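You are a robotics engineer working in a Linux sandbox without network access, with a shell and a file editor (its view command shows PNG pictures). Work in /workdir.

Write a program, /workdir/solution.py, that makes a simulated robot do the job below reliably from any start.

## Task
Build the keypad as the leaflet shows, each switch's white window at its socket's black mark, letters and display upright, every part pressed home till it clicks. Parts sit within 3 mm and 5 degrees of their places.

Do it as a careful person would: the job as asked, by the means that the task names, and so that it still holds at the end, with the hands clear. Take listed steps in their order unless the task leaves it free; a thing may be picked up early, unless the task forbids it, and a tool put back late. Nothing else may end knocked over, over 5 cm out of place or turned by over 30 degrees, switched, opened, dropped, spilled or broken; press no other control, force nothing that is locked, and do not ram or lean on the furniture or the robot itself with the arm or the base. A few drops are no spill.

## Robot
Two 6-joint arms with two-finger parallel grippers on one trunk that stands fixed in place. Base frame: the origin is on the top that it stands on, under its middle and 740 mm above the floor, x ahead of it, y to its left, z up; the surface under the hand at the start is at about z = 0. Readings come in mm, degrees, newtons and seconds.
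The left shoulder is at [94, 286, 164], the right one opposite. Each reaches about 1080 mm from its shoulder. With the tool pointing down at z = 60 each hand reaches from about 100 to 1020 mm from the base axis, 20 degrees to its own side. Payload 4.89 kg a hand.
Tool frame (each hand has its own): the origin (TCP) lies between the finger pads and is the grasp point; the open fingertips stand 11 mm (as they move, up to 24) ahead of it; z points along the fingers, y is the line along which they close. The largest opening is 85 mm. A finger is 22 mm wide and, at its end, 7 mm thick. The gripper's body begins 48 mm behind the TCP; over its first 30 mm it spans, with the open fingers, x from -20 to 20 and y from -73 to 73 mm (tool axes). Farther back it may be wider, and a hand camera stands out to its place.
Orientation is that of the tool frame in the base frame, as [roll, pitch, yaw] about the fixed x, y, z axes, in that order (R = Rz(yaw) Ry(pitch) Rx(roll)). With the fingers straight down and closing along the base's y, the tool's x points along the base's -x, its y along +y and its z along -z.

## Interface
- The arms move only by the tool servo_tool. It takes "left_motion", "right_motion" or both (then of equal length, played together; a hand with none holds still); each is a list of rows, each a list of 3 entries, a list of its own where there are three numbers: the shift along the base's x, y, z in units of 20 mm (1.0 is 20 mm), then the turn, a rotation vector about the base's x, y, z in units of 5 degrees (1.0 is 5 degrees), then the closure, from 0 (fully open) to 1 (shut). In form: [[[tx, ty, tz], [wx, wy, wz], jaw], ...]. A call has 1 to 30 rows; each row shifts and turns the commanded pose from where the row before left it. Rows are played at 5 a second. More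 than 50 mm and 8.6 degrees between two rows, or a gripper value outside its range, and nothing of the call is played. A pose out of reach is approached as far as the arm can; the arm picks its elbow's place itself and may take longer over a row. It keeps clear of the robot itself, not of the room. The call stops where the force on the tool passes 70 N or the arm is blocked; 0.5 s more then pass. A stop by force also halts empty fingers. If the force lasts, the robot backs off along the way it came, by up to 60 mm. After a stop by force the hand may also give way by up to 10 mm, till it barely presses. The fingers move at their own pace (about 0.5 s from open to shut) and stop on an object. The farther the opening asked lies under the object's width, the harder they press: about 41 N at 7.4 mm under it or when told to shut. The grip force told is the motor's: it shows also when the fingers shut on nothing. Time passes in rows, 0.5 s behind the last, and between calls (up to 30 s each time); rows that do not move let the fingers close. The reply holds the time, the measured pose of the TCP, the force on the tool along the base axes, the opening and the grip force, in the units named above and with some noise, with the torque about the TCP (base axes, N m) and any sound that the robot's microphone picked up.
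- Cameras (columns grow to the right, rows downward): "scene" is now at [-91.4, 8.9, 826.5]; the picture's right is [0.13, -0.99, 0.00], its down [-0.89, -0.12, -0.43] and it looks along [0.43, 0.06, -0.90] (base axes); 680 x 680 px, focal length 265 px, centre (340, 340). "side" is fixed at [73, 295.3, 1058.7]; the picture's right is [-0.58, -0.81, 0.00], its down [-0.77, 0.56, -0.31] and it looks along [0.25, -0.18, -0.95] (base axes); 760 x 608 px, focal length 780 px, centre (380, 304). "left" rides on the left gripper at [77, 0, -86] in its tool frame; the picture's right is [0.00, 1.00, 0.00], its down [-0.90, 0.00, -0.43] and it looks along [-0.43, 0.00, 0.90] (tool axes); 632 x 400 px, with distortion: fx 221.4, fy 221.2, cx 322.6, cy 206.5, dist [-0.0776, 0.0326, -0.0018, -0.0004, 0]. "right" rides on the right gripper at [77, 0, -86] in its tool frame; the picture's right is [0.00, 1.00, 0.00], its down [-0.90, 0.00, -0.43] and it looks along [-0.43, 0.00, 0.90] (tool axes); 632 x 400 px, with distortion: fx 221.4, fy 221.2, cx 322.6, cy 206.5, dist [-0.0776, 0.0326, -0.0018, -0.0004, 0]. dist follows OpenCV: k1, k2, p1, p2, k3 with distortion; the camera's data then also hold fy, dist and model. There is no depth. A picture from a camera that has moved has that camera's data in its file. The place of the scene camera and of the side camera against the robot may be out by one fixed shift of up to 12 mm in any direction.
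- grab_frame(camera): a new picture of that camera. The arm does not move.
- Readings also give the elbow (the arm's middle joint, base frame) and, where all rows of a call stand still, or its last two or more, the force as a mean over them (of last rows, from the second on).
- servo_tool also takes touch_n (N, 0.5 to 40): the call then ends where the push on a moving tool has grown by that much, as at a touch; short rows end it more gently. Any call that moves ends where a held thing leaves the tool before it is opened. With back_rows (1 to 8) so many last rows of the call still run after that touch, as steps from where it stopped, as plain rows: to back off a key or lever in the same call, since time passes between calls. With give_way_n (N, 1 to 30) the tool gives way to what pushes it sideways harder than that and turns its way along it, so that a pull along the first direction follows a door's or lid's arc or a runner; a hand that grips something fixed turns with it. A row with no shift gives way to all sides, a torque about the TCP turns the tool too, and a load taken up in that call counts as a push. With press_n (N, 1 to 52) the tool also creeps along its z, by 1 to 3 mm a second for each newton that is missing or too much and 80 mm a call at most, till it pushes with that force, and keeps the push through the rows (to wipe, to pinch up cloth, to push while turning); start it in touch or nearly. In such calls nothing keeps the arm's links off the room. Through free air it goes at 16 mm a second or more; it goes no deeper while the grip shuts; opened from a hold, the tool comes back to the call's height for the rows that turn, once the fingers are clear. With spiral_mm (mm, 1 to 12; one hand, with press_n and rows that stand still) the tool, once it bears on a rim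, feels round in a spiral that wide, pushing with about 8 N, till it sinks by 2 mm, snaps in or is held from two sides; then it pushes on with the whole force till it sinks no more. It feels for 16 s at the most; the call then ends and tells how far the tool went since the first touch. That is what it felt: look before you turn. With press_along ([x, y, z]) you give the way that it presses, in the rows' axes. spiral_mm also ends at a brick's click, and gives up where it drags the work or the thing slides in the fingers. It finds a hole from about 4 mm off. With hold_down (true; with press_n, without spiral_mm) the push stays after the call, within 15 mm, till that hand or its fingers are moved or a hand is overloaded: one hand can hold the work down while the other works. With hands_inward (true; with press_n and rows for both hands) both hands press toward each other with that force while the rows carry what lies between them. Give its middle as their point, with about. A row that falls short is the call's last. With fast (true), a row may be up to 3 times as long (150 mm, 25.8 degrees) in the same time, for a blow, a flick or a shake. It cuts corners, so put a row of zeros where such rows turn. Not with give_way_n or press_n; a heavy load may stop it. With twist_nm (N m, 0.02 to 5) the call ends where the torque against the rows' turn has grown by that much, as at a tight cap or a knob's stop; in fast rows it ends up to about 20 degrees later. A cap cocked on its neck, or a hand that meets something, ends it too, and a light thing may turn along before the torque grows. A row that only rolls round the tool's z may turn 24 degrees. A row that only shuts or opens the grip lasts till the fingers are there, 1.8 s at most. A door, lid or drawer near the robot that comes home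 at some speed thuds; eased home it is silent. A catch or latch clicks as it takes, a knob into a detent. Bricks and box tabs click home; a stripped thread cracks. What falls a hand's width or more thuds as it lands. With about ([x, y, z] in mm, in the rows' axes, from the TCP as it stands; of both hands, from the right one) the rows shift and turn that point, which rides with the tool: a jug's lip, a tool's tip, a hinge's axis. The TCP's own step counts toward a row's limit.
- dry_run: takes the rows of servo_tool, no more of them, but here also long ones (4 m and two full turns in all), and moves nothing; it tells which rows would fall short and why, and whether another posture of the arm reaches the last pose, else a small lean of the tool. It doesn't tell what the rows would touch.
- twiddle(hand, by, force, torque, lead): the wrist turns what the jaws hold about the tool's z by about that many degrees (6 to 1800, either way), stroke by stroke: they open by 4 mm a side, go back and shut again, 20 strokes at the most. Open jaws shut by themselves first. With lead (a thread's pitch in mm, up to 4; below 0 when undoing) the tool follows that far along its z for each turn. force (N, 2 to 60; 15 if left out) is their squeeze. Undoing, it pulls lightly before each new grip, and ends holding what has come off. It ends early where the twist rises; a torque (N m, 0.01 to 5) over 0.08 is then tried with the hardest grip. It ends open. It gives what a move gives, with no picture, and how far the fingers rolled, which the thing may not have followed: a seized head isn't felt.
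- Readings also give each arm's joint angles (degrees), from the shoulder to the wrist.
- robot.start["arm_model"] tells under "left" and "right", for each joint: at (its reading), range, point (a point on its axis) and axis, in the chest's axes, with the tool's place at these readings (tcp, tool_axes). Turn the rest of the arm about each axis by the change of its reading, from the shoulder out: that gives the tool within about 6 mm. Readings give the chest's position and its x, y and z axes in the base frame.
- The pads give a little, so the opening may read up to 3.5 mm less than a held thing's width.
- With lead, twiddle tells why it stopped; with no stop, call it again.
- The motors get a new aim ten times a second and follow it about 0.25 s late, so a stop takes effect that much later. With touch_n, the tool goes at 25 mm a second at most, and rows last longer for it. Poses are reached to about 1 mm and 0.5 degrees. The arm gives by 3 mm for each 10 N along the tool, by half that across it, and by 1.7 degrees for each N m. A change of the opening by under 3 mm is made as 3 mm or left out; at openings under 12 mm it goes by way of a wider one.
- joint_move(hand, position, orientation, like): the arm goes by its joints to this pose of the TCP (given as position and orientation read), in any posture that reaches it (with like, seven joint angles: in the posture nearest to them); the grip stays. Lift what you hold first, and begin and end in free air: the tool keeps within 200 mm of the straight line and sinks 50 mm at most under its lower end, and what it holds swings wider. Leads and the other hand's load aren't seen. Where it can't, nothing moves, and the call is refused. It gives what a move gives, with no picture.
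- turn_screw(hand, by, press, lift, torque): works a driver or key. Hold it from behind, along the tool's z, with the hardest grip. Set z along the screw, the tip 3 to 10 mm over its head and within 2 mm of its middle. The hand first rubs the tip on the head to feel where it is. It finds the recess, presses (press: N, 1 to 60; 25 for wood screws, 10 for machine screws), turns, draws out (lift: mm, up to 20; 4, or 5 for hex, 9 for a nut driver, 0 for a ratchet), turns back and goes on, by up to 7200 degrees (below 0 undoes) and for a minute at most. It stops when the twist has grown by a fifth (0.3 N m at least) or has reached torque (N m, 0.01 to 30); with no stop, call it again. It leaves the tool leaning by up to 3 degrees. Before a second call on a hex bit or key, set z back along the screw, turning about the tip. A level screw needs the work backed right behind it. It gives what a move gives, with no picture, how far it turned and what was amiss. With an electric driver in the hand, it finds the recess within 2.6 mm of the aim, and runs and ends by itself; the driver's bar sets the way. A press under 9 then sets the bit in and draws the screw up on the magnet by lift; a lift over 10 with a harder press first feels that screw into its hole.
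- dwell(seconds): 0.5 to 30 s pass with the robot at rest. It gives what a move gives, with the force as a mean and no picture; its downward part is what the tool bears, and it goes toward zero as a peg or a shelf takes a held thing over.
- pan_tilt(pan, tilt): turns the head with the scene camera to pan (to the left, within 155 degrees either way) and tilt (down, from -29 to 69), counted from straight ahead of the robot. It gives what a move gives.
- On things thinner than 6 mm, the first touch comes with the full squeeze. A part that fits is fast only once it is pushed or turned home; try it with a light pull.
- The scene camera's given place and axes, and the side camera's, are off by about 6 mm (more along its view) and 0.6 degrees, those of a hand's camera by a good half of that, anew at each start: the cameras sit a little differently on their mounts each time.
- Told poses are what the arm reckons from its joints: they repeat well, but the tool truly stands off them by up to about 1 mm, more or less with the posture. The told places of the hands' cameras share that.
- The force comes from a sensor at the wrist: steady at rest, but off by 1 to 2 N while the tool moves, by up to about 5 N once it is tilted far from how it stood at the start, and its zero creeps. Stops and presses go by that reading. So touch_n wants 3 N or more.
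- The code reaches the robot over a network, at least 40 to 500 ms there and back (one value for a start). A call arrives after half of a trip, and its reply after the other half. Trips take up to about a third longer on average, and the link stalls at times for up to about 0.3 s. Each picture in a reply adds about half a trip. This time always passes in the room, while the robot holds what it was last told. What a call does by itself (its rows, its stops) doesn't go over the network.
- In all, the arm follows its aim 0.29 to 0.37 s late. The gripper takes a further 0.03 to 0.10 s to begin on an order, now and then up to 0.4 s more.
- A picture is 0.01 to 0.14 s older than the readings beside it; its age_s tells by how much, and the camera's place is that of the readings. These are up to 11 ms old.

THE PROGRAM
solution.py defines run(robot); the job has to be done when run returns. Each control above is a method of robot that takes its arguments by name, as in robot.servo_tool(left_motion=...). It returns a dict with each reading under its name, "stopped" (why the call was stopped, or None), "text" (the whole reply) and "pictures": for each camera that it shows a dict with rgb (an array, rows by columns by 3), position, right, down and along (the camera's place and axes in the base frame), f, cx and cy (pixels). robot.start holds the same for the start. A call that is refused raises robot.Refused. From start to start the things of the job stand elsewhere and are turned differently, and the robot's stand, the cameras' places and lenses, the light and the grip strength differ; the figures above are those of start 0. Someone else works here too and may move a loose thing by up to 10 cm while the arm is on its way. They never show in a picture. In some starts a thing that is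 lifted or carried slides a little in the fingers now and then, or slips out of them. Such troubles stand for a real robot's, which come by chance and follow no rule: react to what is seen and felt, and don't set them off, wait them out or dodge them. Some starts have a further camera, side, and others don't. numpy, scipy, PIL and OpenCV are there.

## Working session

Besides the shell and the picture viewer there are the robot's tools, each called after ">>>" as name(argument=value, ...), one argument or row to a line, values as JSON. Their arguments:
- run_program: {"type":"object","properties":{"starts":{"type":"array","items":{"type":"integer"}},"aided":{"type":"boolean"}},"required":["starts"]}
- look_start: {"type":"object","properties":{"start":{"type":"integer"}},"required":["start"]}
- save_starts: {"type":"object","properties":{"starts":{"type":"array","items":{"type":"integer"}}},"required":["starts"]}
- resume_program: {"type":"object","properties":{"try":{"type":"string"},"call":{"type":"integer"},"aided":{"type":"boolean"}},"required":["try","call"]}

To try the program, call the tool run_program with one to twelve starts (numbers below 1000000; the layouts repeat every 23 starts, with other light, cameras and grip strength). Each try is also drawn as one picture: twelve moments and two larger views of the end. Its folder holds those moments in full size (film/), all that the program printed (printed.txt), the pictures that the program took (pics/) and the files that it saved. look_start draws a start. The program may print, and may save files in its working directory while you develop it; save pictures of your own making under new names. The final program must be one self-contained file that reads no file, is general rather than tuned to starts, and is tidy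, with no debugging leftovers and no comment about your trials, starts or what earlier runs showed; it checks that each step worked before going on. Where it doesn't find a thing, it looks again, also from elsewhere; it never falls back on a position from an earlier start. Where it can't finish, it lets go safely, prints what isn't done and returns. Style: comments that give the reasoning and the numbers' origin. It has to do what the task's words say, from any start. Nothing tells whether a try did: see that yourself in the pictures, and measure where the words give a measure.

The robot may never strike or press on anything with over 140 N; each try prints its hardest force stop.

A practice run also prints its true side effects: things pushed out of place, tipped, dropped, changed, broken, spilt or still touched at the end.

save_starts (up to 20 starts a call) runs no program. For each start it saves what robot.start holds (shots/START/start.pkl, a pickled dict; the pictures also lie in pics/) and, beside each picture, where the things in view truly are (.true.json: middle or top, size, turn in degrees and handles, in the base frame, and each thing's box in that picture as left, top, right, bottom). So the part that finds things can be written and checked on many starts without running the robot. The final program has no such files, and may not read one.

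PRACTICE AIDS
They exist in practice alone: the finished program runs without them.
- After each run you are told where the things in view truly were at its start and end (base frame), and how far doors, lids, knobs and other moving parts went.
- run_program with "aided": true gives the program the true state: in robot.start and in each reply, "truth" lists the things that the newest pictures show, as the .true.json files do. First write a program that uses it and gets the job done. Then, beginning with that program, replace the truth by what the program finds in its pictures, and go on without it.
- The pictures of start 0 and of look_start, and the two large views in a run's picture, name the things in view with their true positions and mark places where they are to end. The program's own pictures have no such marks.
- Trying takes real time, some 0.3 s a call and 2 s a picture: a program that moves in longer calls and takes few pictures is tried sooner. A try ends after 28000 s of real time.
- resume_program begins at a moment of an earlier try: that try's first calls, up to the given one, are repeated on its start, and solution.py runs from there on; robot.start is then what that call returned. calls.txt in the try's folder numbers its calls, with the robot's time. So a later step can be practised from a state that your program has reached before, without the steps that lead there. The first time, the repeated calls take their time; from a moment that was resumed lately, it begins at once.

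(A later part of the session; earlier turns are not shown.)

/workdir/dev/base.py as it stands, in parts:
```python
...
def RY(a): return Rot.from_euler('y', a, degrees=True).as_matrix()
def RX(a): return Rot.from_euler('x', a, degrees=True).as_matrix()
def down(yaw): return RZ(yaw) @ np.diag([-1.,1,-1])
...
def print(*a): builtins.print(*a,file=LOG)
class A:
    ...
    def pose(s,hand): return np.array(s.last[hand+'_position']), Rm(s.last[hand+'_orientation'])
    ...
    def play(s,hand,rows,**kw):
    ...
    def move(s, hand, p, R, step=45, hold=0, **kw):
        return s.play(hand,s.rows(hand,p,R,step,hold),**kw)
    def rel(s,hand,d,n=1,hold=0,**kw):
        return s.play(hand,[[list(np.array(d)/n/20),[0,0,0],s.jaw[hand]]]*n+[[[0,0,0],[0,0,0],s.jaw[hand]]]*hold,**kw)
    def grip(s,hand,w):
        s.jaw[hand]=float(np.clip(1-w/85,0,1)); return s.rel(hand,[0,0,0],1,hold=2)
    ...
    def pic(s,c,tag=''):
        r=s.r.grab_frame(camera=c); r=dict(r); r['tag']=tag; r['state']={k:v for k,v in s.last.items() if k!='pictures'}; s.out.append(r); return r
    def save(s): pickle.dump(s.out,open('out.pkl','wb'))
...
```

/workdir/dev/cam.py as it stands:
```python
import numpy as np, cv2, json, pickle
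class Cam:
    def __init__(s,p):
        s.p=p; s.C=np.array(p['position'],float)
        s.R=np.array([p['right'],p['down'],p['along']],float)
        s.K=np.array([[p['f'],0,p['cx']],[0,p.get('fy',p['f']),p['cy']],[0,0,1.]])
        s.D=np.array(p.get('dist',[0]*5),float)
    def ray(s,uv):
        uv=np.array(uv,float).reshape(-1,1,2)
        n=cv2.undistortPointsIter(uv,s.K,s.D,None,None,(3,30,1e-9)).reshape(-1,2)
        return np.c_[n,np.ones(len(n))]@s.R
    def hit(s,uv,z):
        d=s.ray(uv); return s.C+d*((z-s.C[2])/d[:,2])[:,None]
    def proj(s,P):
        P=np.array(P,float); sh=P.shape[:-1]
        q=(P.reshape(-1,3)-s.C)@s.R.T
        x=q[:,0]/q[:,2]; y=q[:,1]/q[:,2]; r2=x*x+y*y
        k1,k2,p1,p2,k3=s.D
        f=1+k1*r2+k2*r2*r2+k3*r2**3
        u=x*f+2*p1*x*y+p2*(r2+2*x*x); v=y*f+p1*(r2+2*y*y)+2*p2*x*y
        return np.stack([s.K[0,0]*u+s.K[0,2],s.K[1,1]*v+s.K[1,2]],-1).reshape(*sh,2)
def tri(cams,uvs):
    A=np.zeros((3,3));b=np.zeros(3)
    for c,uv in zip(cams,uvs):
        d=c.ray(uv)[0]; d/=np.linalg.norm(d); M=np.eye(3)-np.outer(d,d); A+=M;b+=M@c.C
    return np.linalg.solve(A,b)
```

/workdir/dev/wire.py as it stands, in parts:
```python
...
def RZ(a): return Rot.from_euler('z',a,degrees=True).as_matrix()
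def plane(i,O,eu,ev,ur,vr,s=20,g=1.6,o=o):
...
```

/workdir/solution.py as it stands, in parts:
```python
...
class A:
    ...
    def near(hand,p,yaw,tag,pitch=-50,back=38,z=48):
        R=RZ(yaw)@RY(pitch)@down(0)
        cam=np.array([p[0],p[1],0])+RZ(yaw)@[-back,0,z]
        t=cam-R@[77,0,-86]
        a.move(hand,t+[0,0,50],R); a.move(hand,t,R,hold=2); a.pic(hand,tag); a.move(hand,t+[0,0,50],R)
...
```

View /workdir/tmp/a.png

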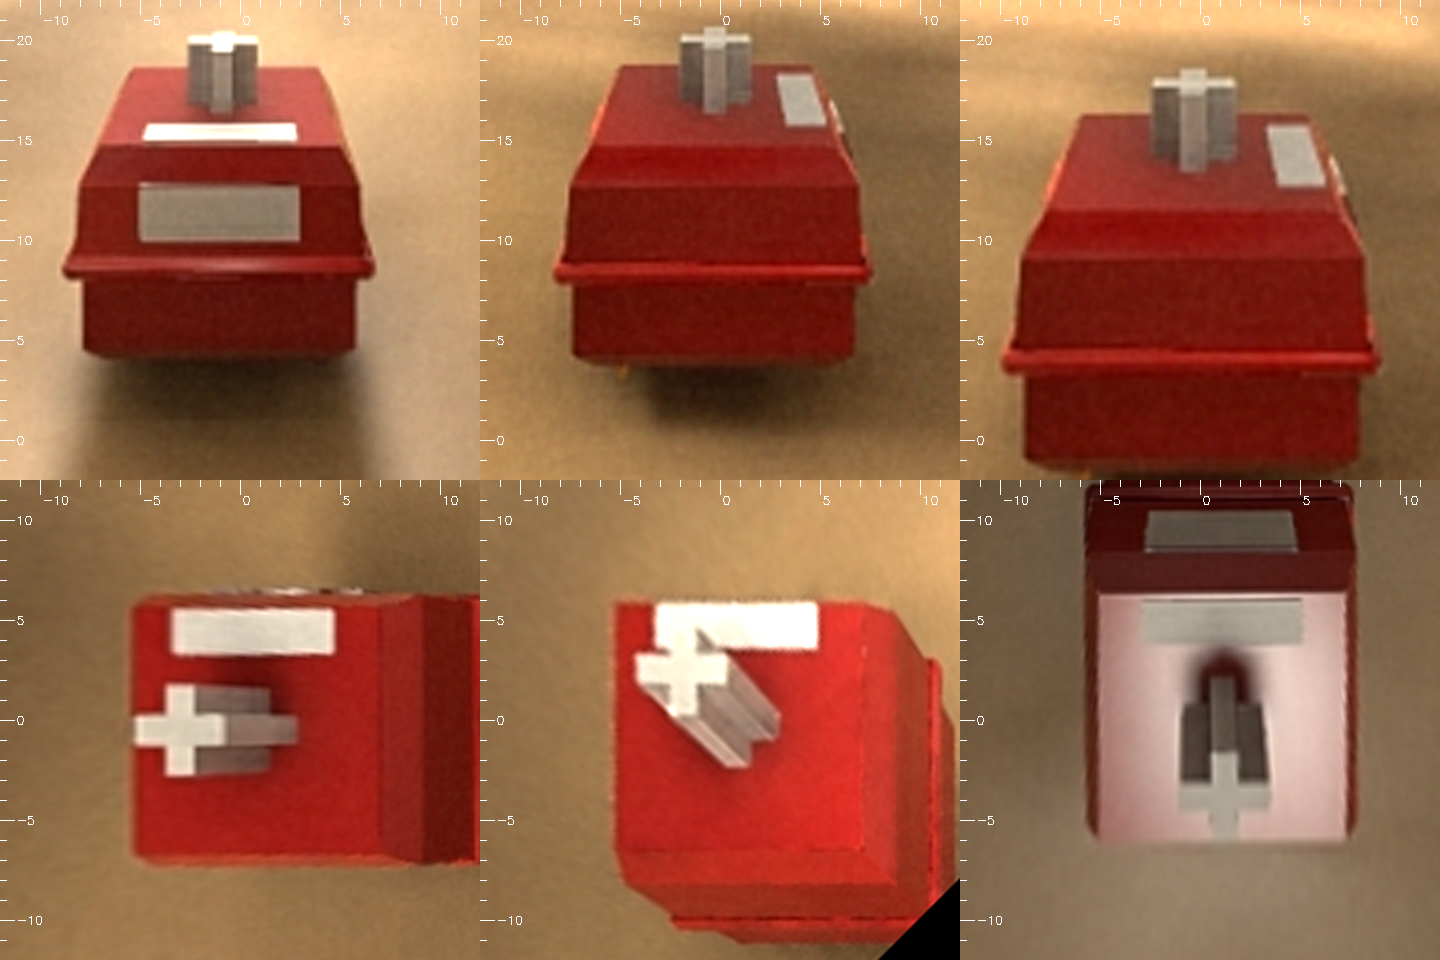

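```bash
cd /workdir
cat >> dev/base.py <<'EOF'
    def settle(s,hand,p,R,tol=.2,tries=5):
        p=np.array(p,float); s.move(hand,p+[0,0,3],R)
        for k in range(tries):
            q,Q=s.pose(hand); e=q-p-[0,0,3 if k==0 else 0]
            if k and np.hypot(*e[:2])<tol: break
            if k: s.play(hand,[[list((np.array([0,0,3])-e)/20),[0,0,0],s.jaw[hand]],[[0,0,0],[0,0,0],s.jaw[hand]],[[0,0,-.15],[0,0,0],s.jaw[hand]],[[0,0,0],[0,0,0],s.jaw[hand]]])
            else: s.rel(hand,np.array([0,0,-3])-e,hold=1)
        return k,s.pose(hand)[0]-p
    def brief(s,hand,tag,ref=np.zeros(3),Rr=np.eye(3)):
        l=s.last; std=('time_s','left_','right_','chest','head pan')
        print(tag,(s.pose(hand)[0]-ref)@Rr,'F',np.array(l[hand+'_ft_force'])@Rr,'w',l[hand+'_grip_width'],[x[:150].replace('the force on the tool changed by as much as was asked; the commanded pose now lies on the row\'s line, as far along as the tool got','touch') for x in l['text'].split('\n') if not x.startswith(std) and 'joints allow' not in x])
EOF
cat > dev/e4.py <<'EOF'
def run(robot):
    a=A(robot); h='left'
    a.move('right',[400,-6,300],down(0)); a.move('right',[400,-400,300],down(0))
    a.move(h,[467,333,150],down(15)); a.grip(h,30)
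    a.move(h,[467,333,60],down(15))
    print(a.settle(h,[467.04,332.9,33.6],down(15))); a.grip(h,0); a.brief(h,'grip'); a.pic(h,'held')
    g=a.pose(h)[0]
    C=np.array([286.55,21.48,21.94]); Rc=RZ(-97.15); R=down(82.85)
    S=C+Rc@[-81.15,-19,0]+[0,0,g[2]-8]
    a.move(h,[467,333,90],down(15)); a.move(h,S+[0,0,40],R); a.pic(h,'over')
    for dx,dy in [(0,2),(0,1.4),(0,1),(0,.6),(1.4,0),(1,0),(.6,0),(-.6,0),(-1,0),(.7,.7),(0,0)]:
        k,e=a.settle(h,S+Rc@[dx,dy,9.5],R)
        a.brief(h,'at %s %s (%d)'%(dx,dy,k),S,Rc)
        a.rel(h,[0,0,-8],n=16,touch_n=6); a.brief(h,'    touch',S,Rc)
        a.rel(h,[0,0,8])
    a.settle(h,S+[0,0,9.5],R)
    a.rel(h,[0,0,-8],n=8,touch_n=6); a.brief(h,'    touch',S,Rc)
    for k in range(12):
        a.rel(h,[0,0,-1.2],hold=1); a.brief(h,'    push',S,Rc)
        if a.last[h+'_ft_force'][2]>45: break
    a.move(h,[*a.cmd[h][0][:2],a.pose(h)[0][2]],R); a.brief(h,'relax',S,Rc); a.pic(h,'in')
    a.grip(h,22); a.rel(h,[0,0,30]); a.pic(h,'done')
    a.save()
EOF
cat dev/base.py dev/e4.py > solution.py
```

```text
(no output)
```

>>> run_program(
  starts=[0],
)

```text
start 0: the program ran to its end; ended at 175 s after 100 calls; force stops 0; side effects: none; picture: runs/009_start0/film.png
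truly, at the start (base frame, mm): keypad case middle [287.0, 22.0, 18.0], turned -97.0 degrees; key switch middle [468.0, 333.0, 9.0], turned -165.0 degrees; key switch middle [247.0, 447.0, 9.0], turned -139.0 degrees; key switch middle [337.0, 383.0, 9.0], turned -139.0 degrees; key switch middle [374.0, 218.0, 15.0], turned -64.0 degrees; key switch middle [357.0, 465.0, 9.0], turned 24.0 degrees; score display middle [398.0, -28.0, 6.0], turned 128.0 degrees; tall keycap middle [376.0, -368.0, 6.0], turned 51.0 degrees; tall keycap middle [93.0, -243.0, 6.0], turned -40.0 degrees; tall keycap middle [189.0, 7.0, 6.0], turned 138.0 degrees; tall keycap middle [304.0, -260.0, 6.0], turned 76.0 degrees; tall keycap middle [539.0, -240.0, 6.0], turned -153.0 degrees; tall keycap middle [304.0, -300.0, 6.0], turned 132.0 degrees; tall keycap middle [236.0, -279.0, 6.0], turned 11.0 degrees; tall keycap middle [103.0, -61.0, 6.0], turned -8.0 degrees; volume knob middle [416.0, 50.0, 8.0], turned 14.0 degrees
truly, at the end (base frame, mm): keypad case middle [287.0, 22.0, 18.0], turned -97.0 degrees; key switch middle [278.0, 105.0, 23.0], turned -97.0 degrees; key switch middle [247.0, 447.0, 9.0], turned -139.0 degrees; key switch middle [337.0, 383.0, 9.0], turned -139.0 degrees; key switch middle [374.0, 218.0, 15.0], turned -64.0 degrees; key switch middle [36.0, 295.0, 9.0], turned 113.0 degrees; key switch middle [357.0, 465.0, 9.0], turned 24.0 degrees; score display middle [398.0, -28.0, 6.0], turned 128.0 degrees; tall keycap middle [376.0, -368.0, 6.0], turned 51.0 degrees; tall keycap middle [93.0, -243.0, 6.0], turned -40.0 degrees; tall keycap middle [189.0, 7.0, 6.0], turned 138.0 degrees; tall keycap middle [304.0, -260.0, 6.0], turned 76.0 degrees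; tall keycap middle [539.0, -240.0, 6.0], turned -153.0 degrees; tall keycap middle [304.0, -300.0, 6.0], turned 132.0 degrees; tall keycap middle [236.0, -279.0, 6.0], turned 11.0 degrees; tall keycap middle [103.0, -61.0, 6.0], turned -8.0 degrees
```

```bash
cd /workdir; R=$(ls -d runs/* | tail -1); cat $R/log.txt | cut -c1-250
```

```text
(1, array([-0.04,  0.1 , -0.2 ]))
grip [467.  333.   33.4] F [ 0.9 -0.4  0.1] w 14.5 []
at 0 2 (4) [0.66 2.5  9.56] F [0.29 0.14 0.3 ] w 14.5 []
    touch [0.38 2.27 5.26] F [-0.04  0.3   0.8 ] w 14.5 ["stopped in row 14 (left hand): the force on the tool changed by as much as was asked; the commanded pose now lies on the row's line, as far along as t"]
at 0 1.4 (4) [-0.59  1.24  9.56] F [ 0.36  0.35 -0.4 ] w 14.5 []
    touch [-0.48  1.15  5.06] F [0.33 0.55 0.6 ] w 14.5 ["stopped in row 14 (left hand): the force on the tool changed by as much as was asked; the commanded pose now lies on the row's line, as far along as t"]
at 0 1 (2) [-0.07  1.1   9.46] F [0.19 0.12 0.7 ] w 14.5 []
    touch [0.45 0.16 4.06] F [0.69 0.09 0.5 ] w 14.5 ["stopped in row 15 (left hand): the force on the tool changed by as much as was asked; the commanded pose now lies on the row's line, as far along as t"]
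at 0 0.6 (2) [-0.02  0.7   9.36] F [ 0.17  0.22 -0.6 ] w 14.5 []
    touch [0.15 0.12 3.86] F [0.93 0.62 0.7 ] w 14.5 ["stopped in row 15 (left hand): the force on the tool changed by as much as was asked; the commanded pose now lies on the row's line, as far along as t"]
at 1.4 0 (4) [ 1.69 -0.09  8.66] F [0.67 0.29 0.7 ] w 14.5 []
    touch [ 0.98 -0.08  1.26] F [-0.76  0.41  2.2 ] w 14.5 []
at 1 0 (4) [1.41 0.48 9.56] F [ 0.22 -0.17  0.4 ] w 14.5 []
    touch [0.86 0.11 1.66] F [0.52 0.67 1.  ] w 14.5 []
at 0.6 0 (1) [0.65 0.18 9.66] F [ 0.63  0.58 -0.3 ] w 14.5 []
    touch [ 0.77 -0.    1.56] F [0.46 0.36 0.  ] w 14.5 []
at -0.6 0 (3) [-0.56  0.13  8.66] F [0.26 0.34 0.  ] w 14.5 []
    touch [-0.56  0.13  5.16] F [0.12 1.43 0.7 ] w 14.5 ["stopped in row 14 (left hand): the force on the tool changed by as much as was asked; the commanded pose now lies on the row's line, as far along as t"]
at -1 0 (1) [-0.93 -0.11  9.56] F [-0.25  1.18 -0.6 ] w 14.5 []
    touch [-1.09  0.37  5.26] F [1.1  0.04 1.5 ] w 14.5 ["stopped in row 14 (left hand): the force on the tool changed by as much as was asked; the commanded pose now lies on the row's line, as far along as t"]
at 0.7 0.7 (1) [ 0.78  0.7  10.06] F [-0.3  -0.04  0.4 ] w 14.5 []
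    touch [0.97 0.02 3.96] F [0.22 0.63 1.  ] w 14.5 ["stopped in row 16 (left hand): the force on the tool changed by as much as was asked; the commanded pose now lies on the row's line, as far along as t"]
at 0 0 (4) [-0.16 -0.62  9.46] F [ 0.76 -0.41  0.1 ] w 14.5 []
    touch [ 0.35 -0.66  2.16] F [3.72 0.87 1.3 ] w 14.5 []
    touch [ 0.5  -0.24  1.66] F [-0.11  0.89  0.3 ] w 14.5 []
    push [ 0.5  -0.24  1.46] F [0.5  0.87 2.3 ] w 14.5 []
    push [ 0.6  -0.23  1.36] F [-0.2  -0.02  6.2 ] w 14.5 []
    push [ 0.58 -0.13  1.26] F [-0.87 -1.12  9.  ] w 14.5 []
    push [ 0.58 -0.13  1.26] F [-0.99 -1.74 11.8 ] w 14.5 []
    push [ 0.51 -0.34  1.06] F [-1.92 -3.16 17.4 ] w 14.5 []
    push [ 0.44 -0.55  0.06] F [-2.79 -4.28 18.4 ] w 14.5 ['heard: snap']
    push [ 0.44 -0.55  0.06] F [-1.83 -3.86 20.9 ] w 14.5 []
    push [ 0.44 -0.55  0.06] F [-2.24 -4.62 23.5 ] w 14.5 []
    push [ 0.44 -0.55  0.06] F [-2.74 -5.48 26.1 ] w 14.5 []
    push [ 0.44 -0.55 -0.04] F [-3.71 -5.81 28.9 ] w 14.5 []
    push [ 0.44 -0.55 -0.34] F [-3.83 -6.43 31.6 ] w 14.5 []
    push [ 0.22 -0.47 -0.34] F [-4.61 -7.43 34.8 ] w 14.5 []
relax [ 0.22 -0.47 -0.34] F [0.99 0.93 0.5 ] w 14.5 []
```

```bash
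cd /workdir
python3 - <<'EOF'
s=open('dev/base.py').read()
s=s.replace("[x[:150].replace('the force on the tool changed by as much as was asked; the commanded pose now lies on the row\\'s line, as far along as the tool got','touch') for","[x.replace('the force on the tool changed by as much as was asked; the commanded pose now lies on the row\\'s line, as far along as the tool got','touch')[:200] for")
s+='''    def near(a,hand,p,yaw,tag,pitch=-35,back=35,z=62):
        R=RZ(yaw)@RY(pitch)@down(0)
        cam=np.array([p[0],p[1],0])+RZ(yaw)@[-back,0,z]
        t=cam-R@[77,0,-86]
        a.move(hand,t+[0,0,50],R); a.move(hand,t,R,hold=2); a.pic(hand,tag); a.move(hand,t+[0,0,50],R)
'''
open('dev/base.py','w').write(s)
EOF
cat > dev/e5.py <<'EOF'
def run(robot):
    a=A(robot); h='left'; a.jaw[h]=1-22/85
    a.move(h,[278,105,150],down(83)); a.grip(h,85); a.move(h,[400,450,300],down(0))
    h='right'
    a.move(h,[400,-400,150],down(0))
    a.near(h,(376,-368),-120,'A'); a.near(h,(304,-280),-150,'FJ',back=38); a.near(h,(236,-279),-150,'K'); 
    a.move(h,[400,-300,150],down(-60))
    a.near(h,(539,-240),-63,'H',-35,35,62); a.near(h,(539,-240),-63,'H',-55,50,40)
    a.move(h,[350,-200,150],down(0)); a.move(h,[250,-50,150],down(90))
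    a.near(h,(189,7),90,'D'); a.near(h,(189,7),138,'D',-58,50,34)
    a.move(h,[250,-50,150],down(90)); a.move(h,[250,-50,150],down(0)); a.move(h,[200,-100,150],down(-90))
    a.near(h,(103,-61),-90,'L')
    a.near(h,(93,-243),-90,'S',-10,45,95)
    a.move(h,[250,-200,150],down(-90)); a.move(h,[304,-260,150],down(-14))
    C=np.array([287.35,21.23,21.7]); Rc=RZ(-97.03); R=down(82.97)
    def trial(name,P,yaw,zg,wo,uv,zhome,offs,up):
        a.move(h,[*P,120],down(yaw)); a.grip(h,wo); a.move(h,[*P,60],down(yaw),hold=1); a.pic(h,name+'pre')
        print(a.settle(h,[*P,zg],down(yaw))); a.grip(h,0); a.brief(h,name+' grip'); a.pic(h,name+'held')
        g=a.pose(h)[0]
        a.move(h,[*P,120],down(yaw))
        # show the underside to the left camera
        a.move(h,[330,-60,260],down(0)); Rs=RX(100)@down(0); Q=np.array([330,0,260.])
        a.move(h,Q-Rs[:,2]*(zg),Rs,hold=1)
        Rl=RZ(-90)@RY(25)@down(0); Rl=RZ(-90)@RY(-10)@down(0); Rl=RZ(180)@RY(-10)@down(0)
        for Rl,cam in [(RZ(-20)@RY(-20)@down(0),Q+[-25,75,0])]:
            pass
        Rl=RX(-75)@RZ(0)@RY(25)@down(0); cam=Q+[0,150,40]
        a.move('left',cam-Rl@[77,0,-86]+[0,60,0],Rl);a.move('left',cam-Rl@[77,0,-86],Rl,hold=1); a.pic('left',name+'under'); a.move('left',[400,400,300],down(0))
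        a.move(h,[330,-60,260],down(0))
        S=C+Rc@[*uv,0]+[0,0,g[2]+zhome]
        a.move(h,S+[0,0,45],R,hold=1); a.pic(h,name+'over')
        for dx,dy in offs:
            k,e=a.settle(h,S+Rc@[dx,dy,up],R,tol=.3,tries=4)
            a.brief(h,'at %s %s (%d)'%(dx,dy,k),S,Rc)
            a.rel(h,[0,0,-up-3],n=int(up+3),touch_n=5); a.brief(h,'    touch',S,Rc)
            if (dx,dy)!=offs[-1]: a.move(h,S+Rc@[dx,dy,up+3],R)
        for k in range(14):
            a.rel(h,[0,0,-1.5],hold=1); a.brief(h,'    push',S,Rc)
            if a.last[h+'_ft_force'][2]>45 or 'snap' in a.last['text'] or 'click' in a.last['text']: break
        a.move(h,[*a.cmd[h][0][:2],a.pose(h)[0][2]],R); a.brief(h,'relax',S,Rc); a.pic(h,name+'in')
        a.grip(h,wo-6); a.rel(h,[0,0,30],hold=1); a.pic(h,name+'done'); a.rel(h,[0,0,50])
    offs=[(0,2.2),(0,1.5),(0,1),(1.5,0),(-1.5,0),(0,0)]
    trial('cap',(304,-260),76,27,30,(-81.15,-19),5,offs,9)
    trial('disp',(398,-28),128,29.5,36,(0,24),0,offs,7)
    trial('knob',(416,50),83,29,36,(99,20),2,offs,15)
    a.save()
EOF
cat dev/base.py dev/e5.py > solution.py; tail -2 runs/009_start0/calls.txt
```

```text
99 174.8 s servo_tool
100 175.1 s grab_frame
```

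>>> resume_program(
  try="009_start0",
  call=99,
)

```text
start 0: the program ran to its end; ended at 645 s after 281 calls; force stops 0; side effects: none; picture: runs/010_start0/film.png
truly, at the start (base frame, mm): keypad case middle [287.0, 22.0, 18.0], turned -97.0 degrees; key switch middle [468.0, 333.0, 9.0], turned -165.0 degrees; key switch middle [247.0, 447.0, 9.0], turned -139.0 degrees; key switch middle [337.0, 383.0, 9.0], turned -139.0 degrees; key switch middle [374.0, 218.0, 15.0], turned -64.0 degrees; key switch middle [357.0, 465.0, 9.0], turned 24.0 degrees; score display middle [398.0, -28.0, 6.0], turned 128.0 degrees; tall keycap middle [376.0, -368.0, 6.0], turned 51.0 degrees; tall keycap middle [93.0, -243.0, 6.0], turned -40.0 degrees; tall keycap middle [189.0, 7.0, 6.0], turned 138.0 degrees; tall keycap middle [304.0, -260.0, 6.0], turned 76.0 degrees; tall keycap middle [539.0, -240.0, 6.0], turned -153.0 degrees; tall keycap middle [304.0, -300.0, 6.0], turned 132.0 degrees; tall keycap middle [236.0, -279.0, 6.0], turned 11.0 degrees; tall keycap middle [103.0, -61.0, 6.0], turned -8.0 degrees; volume knob middle [416.0, 50.0, 8.0], turned 14.0 degrees
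truly, at the end (base frame, mm): keypad case middle [288.0, 22.0, 18.0], turned -97.0 degrees; key switch middle [279.0, 105.0, 23.0], turned -97.0 degrees; key switch middle [247.0, 447.0, 9.0], turned -139.0 degrees; key switch middle [337.0, 383.0, 9.0], turned -139.0 degrees; key switch middle [167.0, 240.0, 9.0], turned -48.0 degrees; key switch middle [150.0, 319.0, 9.0], turned -55.0 degrees; key switch middle [374.0, 218.0, 15.0], turned -64.0 degrees; key switch middle [357.0, 465.0, 9.0], turned 24.0 degrees; score display middle [312.0, 19.0, 28.0], turned 83.0 degrees; tall keycap middle [376.0, -368.0, 6.0], turned 51.0 degrees; tall keycap middle [93.0, -243.0, 6.0], turned -40.0 degrees; tall keycap middle [189.0, 7.0, 6.0], turned 138.0 degrees; tall keycap middle [279.0, 105.0, 34.0], turned 83.0 degrees; tall keycap middle [539.0, -240.0, 6.0], turned -153.0 degrees; tall keycap middle [304.0, -300.0, 6.0], turned 132.0 degrees; tall keycap middle [236.0, -279.0, 6.0], turned 11.0 degrees
```

```bash
cd /workdir; R=$(ls -d runs/* | tail -1); cat $R/log.txt | cut -c1-180
```

```text
SHORT 252.0 [96.0, -260.1, 75.7] [179.7, 14.8, 89.6] F [-0.1, 0.6, -1.1] w 85.3 0.1 None ["right hand out of reach, approached as far as the arm can: row 4 (row 4: the arm would me
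SHORT 253.2 [96.2, -261.2, 74.8] [179.7, 14.9, 89.6] F [0.2, 0.2, -0.9] w 85.3 0.1 None ["right hand out of reach, approached as far as the arm can: row 1 (row 1: the arm would mee
SHORT 254.9 [96.2, -261.2, 74.7] [179.7, 14.9, 89.6] F [0.1, 0.1, -0.9] w 85.3 0.0 None ["right hand out of reach, approached as far as the arm can: row 1 (row 1: the arm would mee
(4, array([ 0. , -0.2, -0.1]))
cap grip [ 304.  -260.3   26.8] F [-0.1 -0.4  0. ] w 17.2 []
SHORT 287.7 [329.6, -31.4, 256.4] [94.1, 0.1, -179.7] F [-0.3, -3.0, -1.0] w 17.2 41.0 None ["right hand out of reach, approached as far as the arm can: row 12 (row 12: the arm can
at 0 2.2 (1) [0.11 2.31 8.9 ] F [ 0.35  0.45 -0.2 ] w 17.2 []
    touch [0.15 2.01 5.4 ] F [ 0.6   0.07 -0.2 ] w 17.2 ['stopped in row 7 (right hand): touch']
at 0 1.5 (3) [-0.41  1.64  9.4 ] F [ 0.24  0.53 -1.1 ] w 17.2 []
    touch [-0.43  1.84  5.4 ] F [ 0.61 -0.03  0.1 ] w 17.2 ['stopped in row 7 (right hand): touch']
at 0 1 (3) [0.1 1.6 9.1] F [ 0.38  0.15 -0.1 ] w 17.2 []
    touch [-0.09  0.67  3.2 ] F [ 0.24 -0.27  0.3 ] w 17.2 ['stopped in row 9 (right hand): touch']
at 1.5 0 (3) [1.25 0.43 9.  ] F [ 0.4   0.05 -0.3 ] w 17.2 []
    touch [0.12 0.59 4.9 ] F [-2.89  0.55 -0.5 ] w 17.2 ['stopped in row 6 (right hand): touch']
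at -1.5 0 (3) [-1.44 -0.61  8.2 ] F [ 0.46  0.36 -0.2 ] w 17.2 []
    touch [-1.12  0.04  3.9 ] F [0.86 0.41 0.4 ] w 17.2 ['stopped in row 7 (right hand): touch']
at 0 0 (3) [0.43 0.53 9.4 ] F [ 0.71 -0.01 -0.4 ] w 17.2 []
    touch [-0.08  0.57  3.2 ] F [-0.52  0.14  0.5 ] w 17.2 ['stopped in row 9 (right hand): touch']
    push [-0.09  0.67  3.2 ] F [ 0.12 -0.19  2.5 ] w 17.2 []
    push [-0.25  0.35  3.1 ] F [-0.47 -1.07  7.1 ] w 17.2 []
    push [-0.46  0.42  3.1 ] F [0.92 0.72 9.4 ] w 17.2 []
    push [-0.37  0.53  3.1 ] F [ 0.26 -0.47 13.9 ] w 17.2 []
    push [-0.37  0.53  3.  ] F [ 0.88 -0.6  16.5 ] w 17.2 []
    push [-0.37  0.53  2.9 ] F [ 2.37 -1.22 21.1 ] w 17.2 []
    push [-0.37  0.53  2.8 ] F [ 3.21 -1.52 23.5 ] w 17.2 []
    push [-0.05  0.37  1.8 ] F [ 4.26 -1.89 25.1 ] w 17.2 []
    push [-0.08  0.57  1.8 ] F [ 5.64 -4.85 29.6 ] w 17.2 []
    push [-0.06  0.47  1.8 ] F [ 6.61 -2.91 34.2 ] w 17.2 []
    push [-0.08  0.57  1.8 ] F [ 7.14 -5.57 36.6 ] w 17.2 []
    push [-0.06  0.47  1.8 ] F [ 8.37 -4.11 41.8 ] w 17.2 []
    push [-0.08  0.57  1.8 ] F [11.8 -5.8 45. ] w 17.2 []
    push [-0.06  0.47  1.8 ] F [12.71 -4.18 49.3 ] w 17.2 []
relax [0.16 0.3  1.8 ] F [-2.75  1.07 -0.1 ] w 17.2 []
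(4, array([ 0.1, -0.8, -0.6]))
disp grip [398.2 -28.8  29. ] F [ 0.3 -0.1  0.3] w 19.9 []
SHORT 420.8 [329.9, -33.5, 256.6] [93.8, -0.2, -180.0] F [-0.8, -3.0, -1.4] w 19.9 40.8 None ["right hand out of reach, approached as far as the arm can: row 12 (row 12: the arm ca
at 0 2.2 (1) [0.22 2.27 7.5 ] F [ 0.46 -0.45 -0.7 ] w 19.9 []
    touch [0.   1.54 1.7 ] F [ 0.52 -0.94  0.6 ] w 19.9 ['stopped in row 8 (right hand): touch']
at 0 1.5 (3) [0.1  2.36 6.8 ] F [ 0.45 -0.35 -0.2 ] w 19.9 []
    touch [0.02 1.44 1.7 ] F [ 0.62 -0.13  0.4 ] w 19.9 ['stopped in row 9 (right hand): touch']
at 0 1 (3) [0.23 1.37 7.  ] F [ 0.35  0.45 -0.1 ] w 19.9 []
    touch [-0.21  1.62  1.7 ] F [0.07 0.21 0.3 ] w 19.9 ['stopped in row 10 (right hand): touch']
at 1.5 0 (3) [1.74 0.55 7.4 ] F [ 0.76  0.4  -0.4 ] w 19.9 []
    touch [0.91 0.75 1.6 ] F [-0.49  0.75  0.5 ] w 19.9 ['stopped in row 9 (right hand): touch']
at -1.5 0 (3) [-1.24  0.18  6.6 ] F [-0.12  0.19 -0.6 ] w 19.9 []
    touch [-0.8   0.74  1.8 ] F [0.8 0.9 0.8] w 19.9 ['stopped in row 7 (right hand): touch']
at 0 0 (3) [-0.22  0.91  7.1 ] F [ 0.26  0.33 -0.1 ] w 19.9 []
    touch [-0.53  0.97  1.5 ] F [0.48 0.16 0.5 ] w 19.9 ['stopped in row 8 (right hand): touch']
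    push [-0.38  0.59  1.4 ] F [0.86 1.21 2.4 ] w 19.9 []
    push [-0.52  0.87  1.3 ] F [1.4  0.07 7.8 ] w 19.9 []
    push [-0.64  1.06  1.3 ] F [ 2.7  -0.67 10.6 ] w 19.9 []
    push [-0.63  0.96  1.2 ] F [ 3.55  0.64 15.2 ] w 19.9 []
    push [-0.53  0.97  1.2 ] F [ 4.4   0.24 18.3 ] w 19.9 []
    push [-0.53  0.97  1.1 ] F [ 5.85 -0.08 23.1 ] w 19.9 []
    push [-0.43  0.99  1.1 ] F [ 6.52 -1.41 25.  ] w 19.9 []
    push [-0.11  0.82  1.1 ] F [ 7.54 -1.49 28.  ] w 19.9 []
    push [-0.12  0.92 -0.3 ] F [ 7.07 -1.75 31.2 ] w 19.9 []
    push [-0.12  0.92 -0.3 ] F [ 7.9  -1.95 33.5 ] w 19.9 []
    push [-0.12  0.92 -0.3 ] F [ 8.57 -2.47 36.6 ] w 19.9 []
    push [-0.22  0.91 -0.5 ] F [ 9.57 -3.25 41.2 ] w 19.9 []
    push [-0.43  0.99 -1.1 ] F [ 9.63 -3.75 43.  ] w 19.9 []
    push [-1.03  0.91 -1.5 ] F [ 9.64 -3.85 45.4 ] w 19.9 []
relax [-0.99  0.61 -1.4 ] F [-0.6   3.25  0.3 ] w 19.9 []
(4, array([0.3, 0.6, 0. ]))
knob grip [416.3  50.6  29. ] F [ 0.  -0.8 -0.1] w 21.6 []
SHORT 552.8 [329.7, -33.7, 255.4] [93.9, -0.1, -179.7] F [-0.1, -3.0, -1.0] w 21.6 40.9 None ["right hand out of reach, approached as far as the arm can: row 12 (row 12: the arm ca
at 0 2.2 (2) [ 0.03  2.44 14.9 ] F [ 0.42  0.66 -0.5 ] w 21.6 []
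    touch [ 0.31  2.57 11.1 ] F [0.82 0.71 0.6 ] w 21.6 ['stopped in row 7 (right hand): touch']
at 0 1.5 (2) [ 0.04  1.53 14.9 ] F [0.69 0.09 0.  ] w 21.6 []
    touch [ 0.11  1.74 11.1 ] F [0.92 0.72 0.6 ] w 21.6 ['stopped in row 7 (right hand): touch']
at 0 1 (3) [ 0.25  0.65 15.1 ] F [ 0.58  0.17 -0.3 ] w 21.6 []
    touch [-0.01  1.12 10.9 ] F [0.35 0.45 0.7 ] w 21.6 ['stopped in row 7 (right hand): touch']
at 1.5 0 (1) [ 1.33  0.08 15.2 ] F [ 0.36  0.35 -0.3 ] w 21.6 []
    touch [ 1.54  0.01 11.  ] F [0.06 0.31 0.5 ] w 21.6 ['stopped in row 6 (right hand): touch']
at -1.5 0 (1) [-1.68 -0.09 14.9 ] F [0.68 0.18 0.1 ] w 21.6 []
    touch [-2.03  0.37  9.6 ] F [0.77 1.1  0.3 ] w 21.6 ['stopped in row 9 (right hand): touch']
at 0 0 (3) [ 0.64 -0.91 14.9 ] F [ 0.76  0.4  -0.2 ] w 21.6 []
    touch [ 0.21 -0.66 11.1 ] F [0.57 0.27 0.1 ] w 21.6 ['stopped in row 7 (right hand): touch']
    push [ 0.21 -0.66 11.1 ] F [ 1.17 -0.46  2.8 ] w 21.6 []
    push [ 0.21 -0.66 11.1 ] F [ 2.52 -1.6   8.2 ] w 21.6 []
    push [ 0.21 -0.66 11.  ] F [ 2.69 -2.19 11.  ] w 21.6 []
    push [ 0.21 -0.66 10.9 ] F [ 0.78 -3.83 16.2 ] w 21.6 []
    push [-0.08 -0.8  10.6 ] F [ 3.76 -3.57 18.6 ] w 21.6 []
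    push [ 0.43 -0.84  9.9 ] F [ 2.18 -4.57 20.4 ] w 21.2 []
    push [ 0.33 -0.85  9.1 ] F [ 4.87 -4.34 22.7 ] w 21.2 []
    push [ 0.83 -0.79  7.6 ] F [ 3.35 -5.13 24.  ] w 21.2 []
    push [ 0.93 -0.78  6.7 ] F [ 6.13 -4.79 26.5 ] w 21.2 []
    push [0.48 0.38 3.8 ] F [ 3.14 -0.12 21.  ] w 21.2 []
    push [-1.   1.   1.2] F [-0.47  2.16 17.  ] w 21.2 []
    push [-1.   1.   1.2] F [ 0.21  1.54 21.1 ] w 21.2 []
    push [-1.   1.   1.2] F [ 0.75  1.3  24.  ] w 21.2 []
    push [-1.   1.   1.1] F [ 2.1   0.16 29.3 ] w 21.2 []
relax [-0.62  0.34  1.5 ] F [-3.78  3.67 -0.4 ] w 21.2 []
```

```bash
cd /workdir
cat > dev/sheet.py <<'EOF'
import pickle,cv2,numpy as np,sys
o=pickle.load(open(sys.argv[1]+'/out.pkl','rb'))
ims=[]
for i,r in enumerate(o):
    im=list(r['pictures'].values())[0]['rgb'][::-1,::-1,::-1]
    t=r['tag']
    if t.endswith('under'): im=im[80:400,120:504]
    elif t.endswith(('held','in')): im=im[110:210,249:369]
    elif t.endswith(('done','pre','over')): im=im[120:240,237:381]
    elif t=='FJ': im=im[150:400,160:460]
    else: im=im[240:400,213:405]
    im=np.clip(cv2.resize(im,(288,240),interpolation=cv2.INTER_CUBIC)*1.5,0,255).astype(np.uint8)
    cv2.putText(im,'%d %s'%(i,t),(3,15),0,.5,(255,255,255)); ims.append(im)
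while len(ims)%6: ims.append(ims[0]*0)
cv2.imwrite('tmp/a.png',np.vstack([np.hstack(ims[k:k+6]) for k in range(0,len(ims),6)]))
EOF
python3 dev/sheet.py runs/010_start0
```

```text
(no output)
```

View /workdir/tmp/a.png

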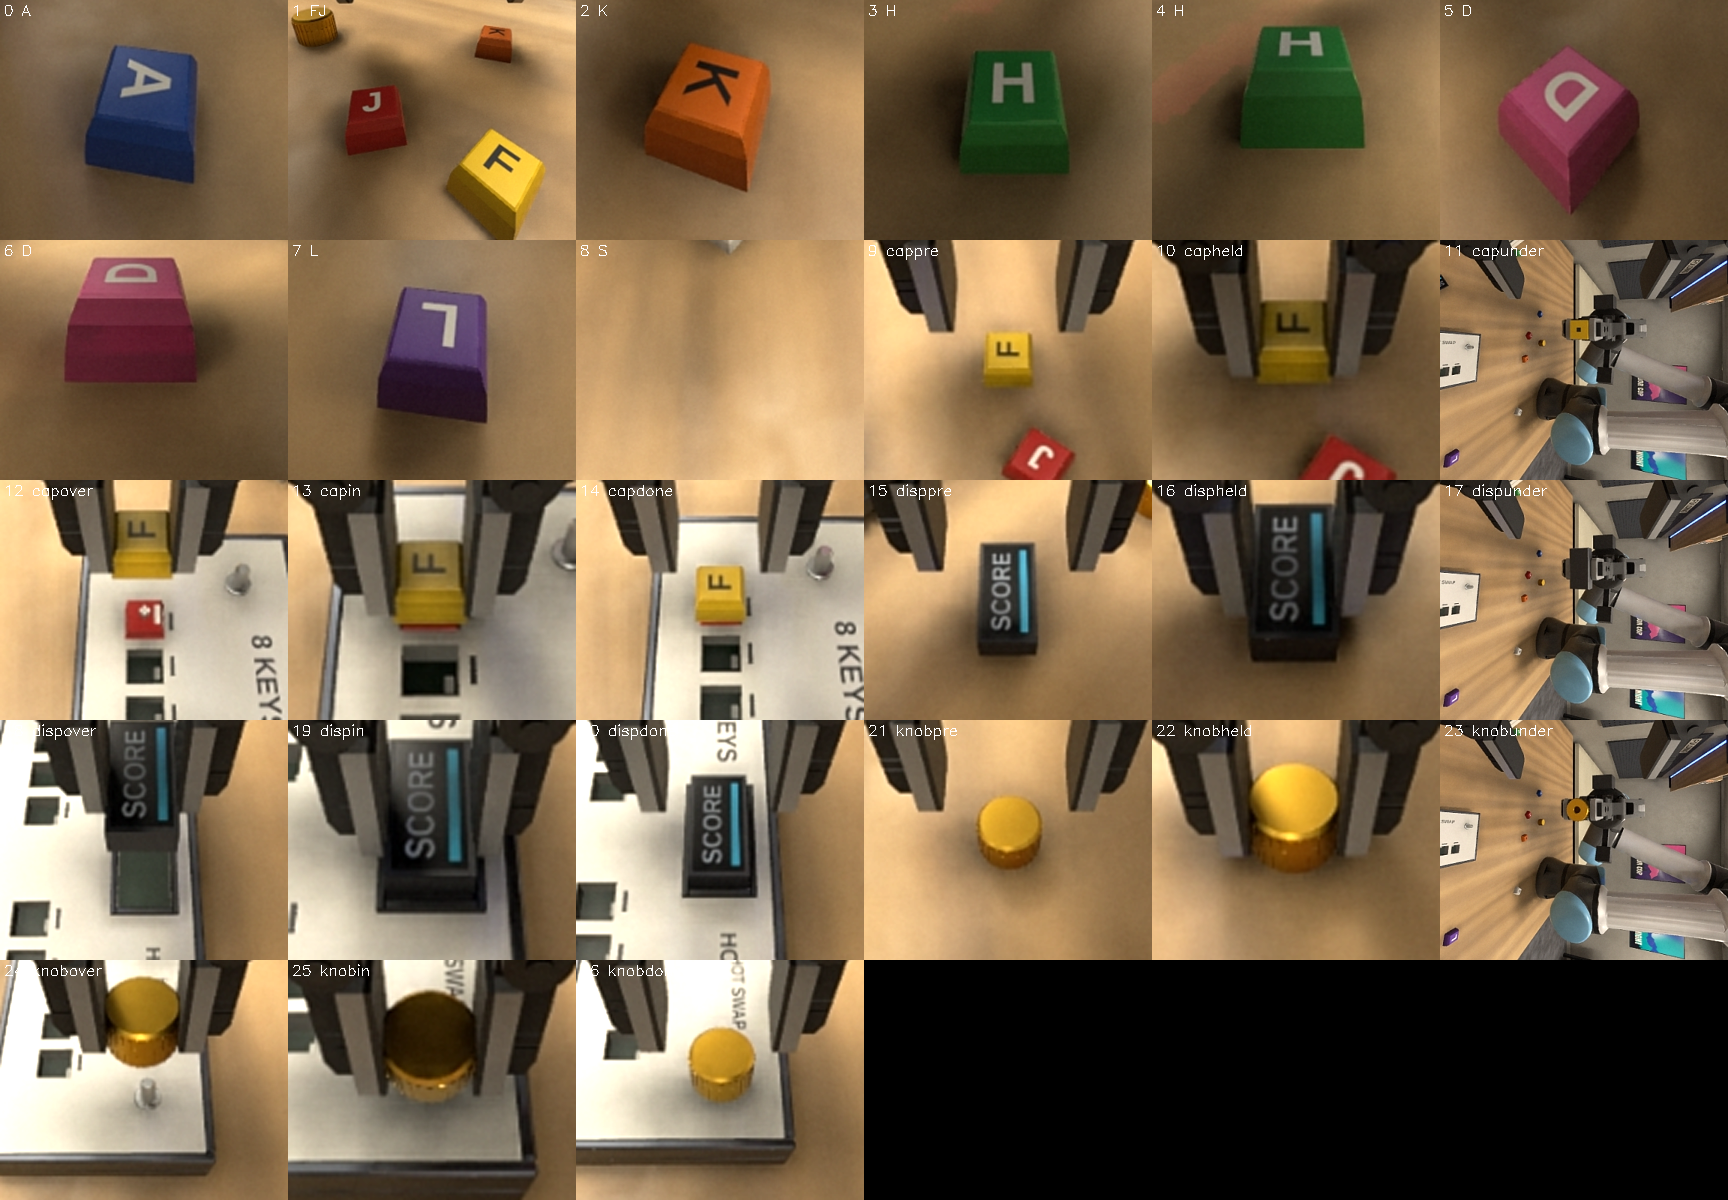

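```bash
cd /workdir; cat > dev/w2.py <<'EOF'
from wire import *
o10=pickle.load(open('runs/010_start0/out.pkl','rb'))
ez=np.array([0,0,1.])
a=[]
for i,P,yaw in [(0,(376,-368),51),(1,(304,-260),76),(1,(304,-300),132),(2,(236,-279),11),(3,(539,-240),-153),(5,(189,7),138),(7,(103,-61),-8)]:
    ex,ey,_=RZ(yaw).T
    a.append(plane(i,[*P,12],ex,ey,(-11,11),(-11,11),s=18,g=1.8,o=o10))
ex,ey,_=RZ(138).T
a.append(plane(6,np.array([189,7,0])-9*ex,-ey,ez,(-11,11),(-3,19),s=18,g=2,o=o10))
ex,ey,_=RZ(128).T
b=[plane(8,[398,-28,12],ex,ey,(-22,22),(-11,11),s=18,g=1.5)]
ex,ey,_=RZ(100).T
b.append(plane(11,[416,50,0],-ey,ez,(-13,13),(-7,19),s=396/26,g=1.5)[:396,:396]); b.append(plane(11,[416,50,16],-ey,ex,(-13,13),(-13,13),s=396/26,g=1.)[:396,:396])
C=np.array([287.35,21.23,21.7]); ex,ey,_=RZ(-97.03).T
c=[plane(13,C+99*ex+20*ey,ey,ez,(-11,11),(-5,17),s=18,g=1.3),plane(13,C+99*ex+20*ey+13.3*ez,ex,ey,(-11,11),(-11,11),s=18,g=1.3),plane(14,C+24*ey+3*ez,ex,ey,(-28,16),(-14,8),s=18,g=2)]
cv2.imwrite('tmp/a.png',np.vstack([np.hstack(a[:4]),np.hstack(a[4:]),np.hstack(b),np.hstack(c)]))
EOF
PYTHONPATH=dev python3 dev/w2.py
```

```text
Traceback (most recent call last):
  File "/workdir/dev/w2.py", line 1, in <module>
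    from wire import *
  File "/workdir/dev/wire.py", line 2, in <module>
    from cam import *
  File "/workdir/dev/cam.py", line 1, in <module>
    import numpy as np, cv2, json, pickle
ModuleNotFoundError: No module named 'cv2'
```

View /workdir/tmp/a.png

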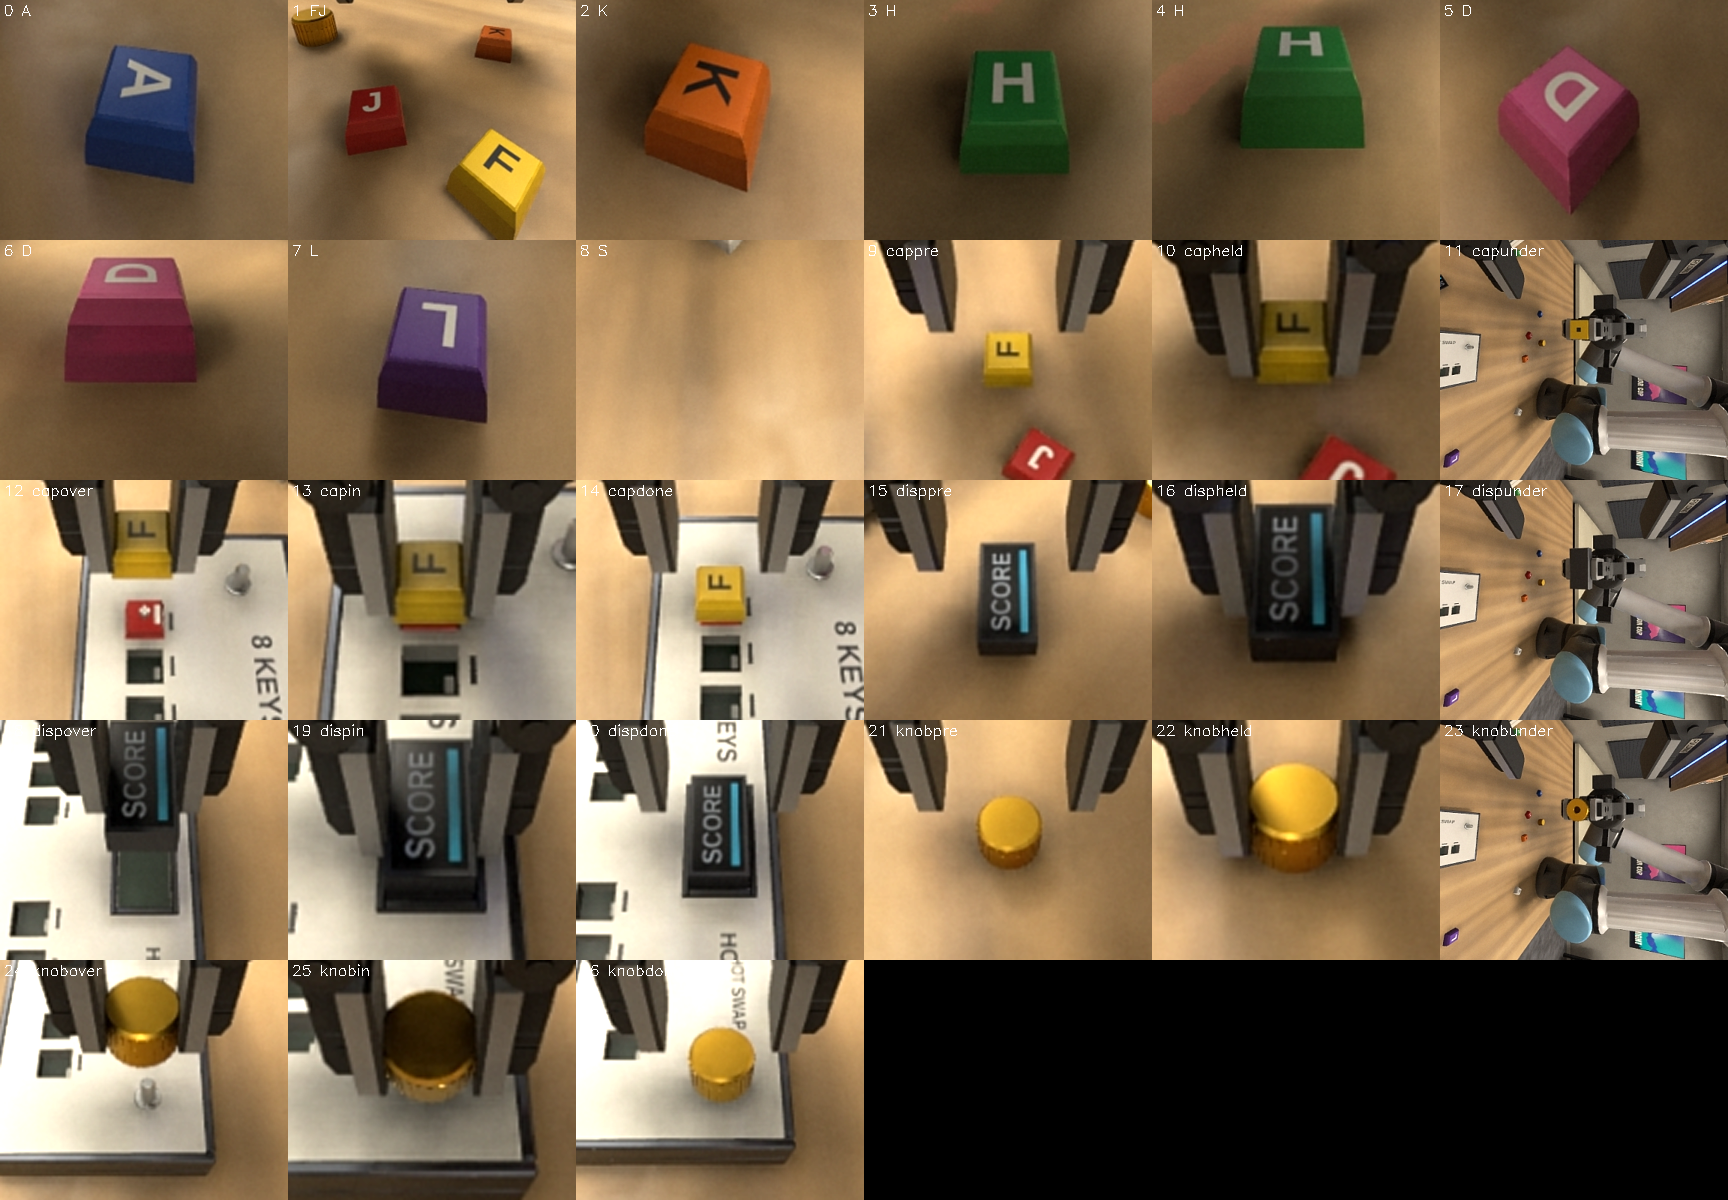

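```bash
cd /workdir; python3 dev/w2.py && echo ok
```

```text
ok
```

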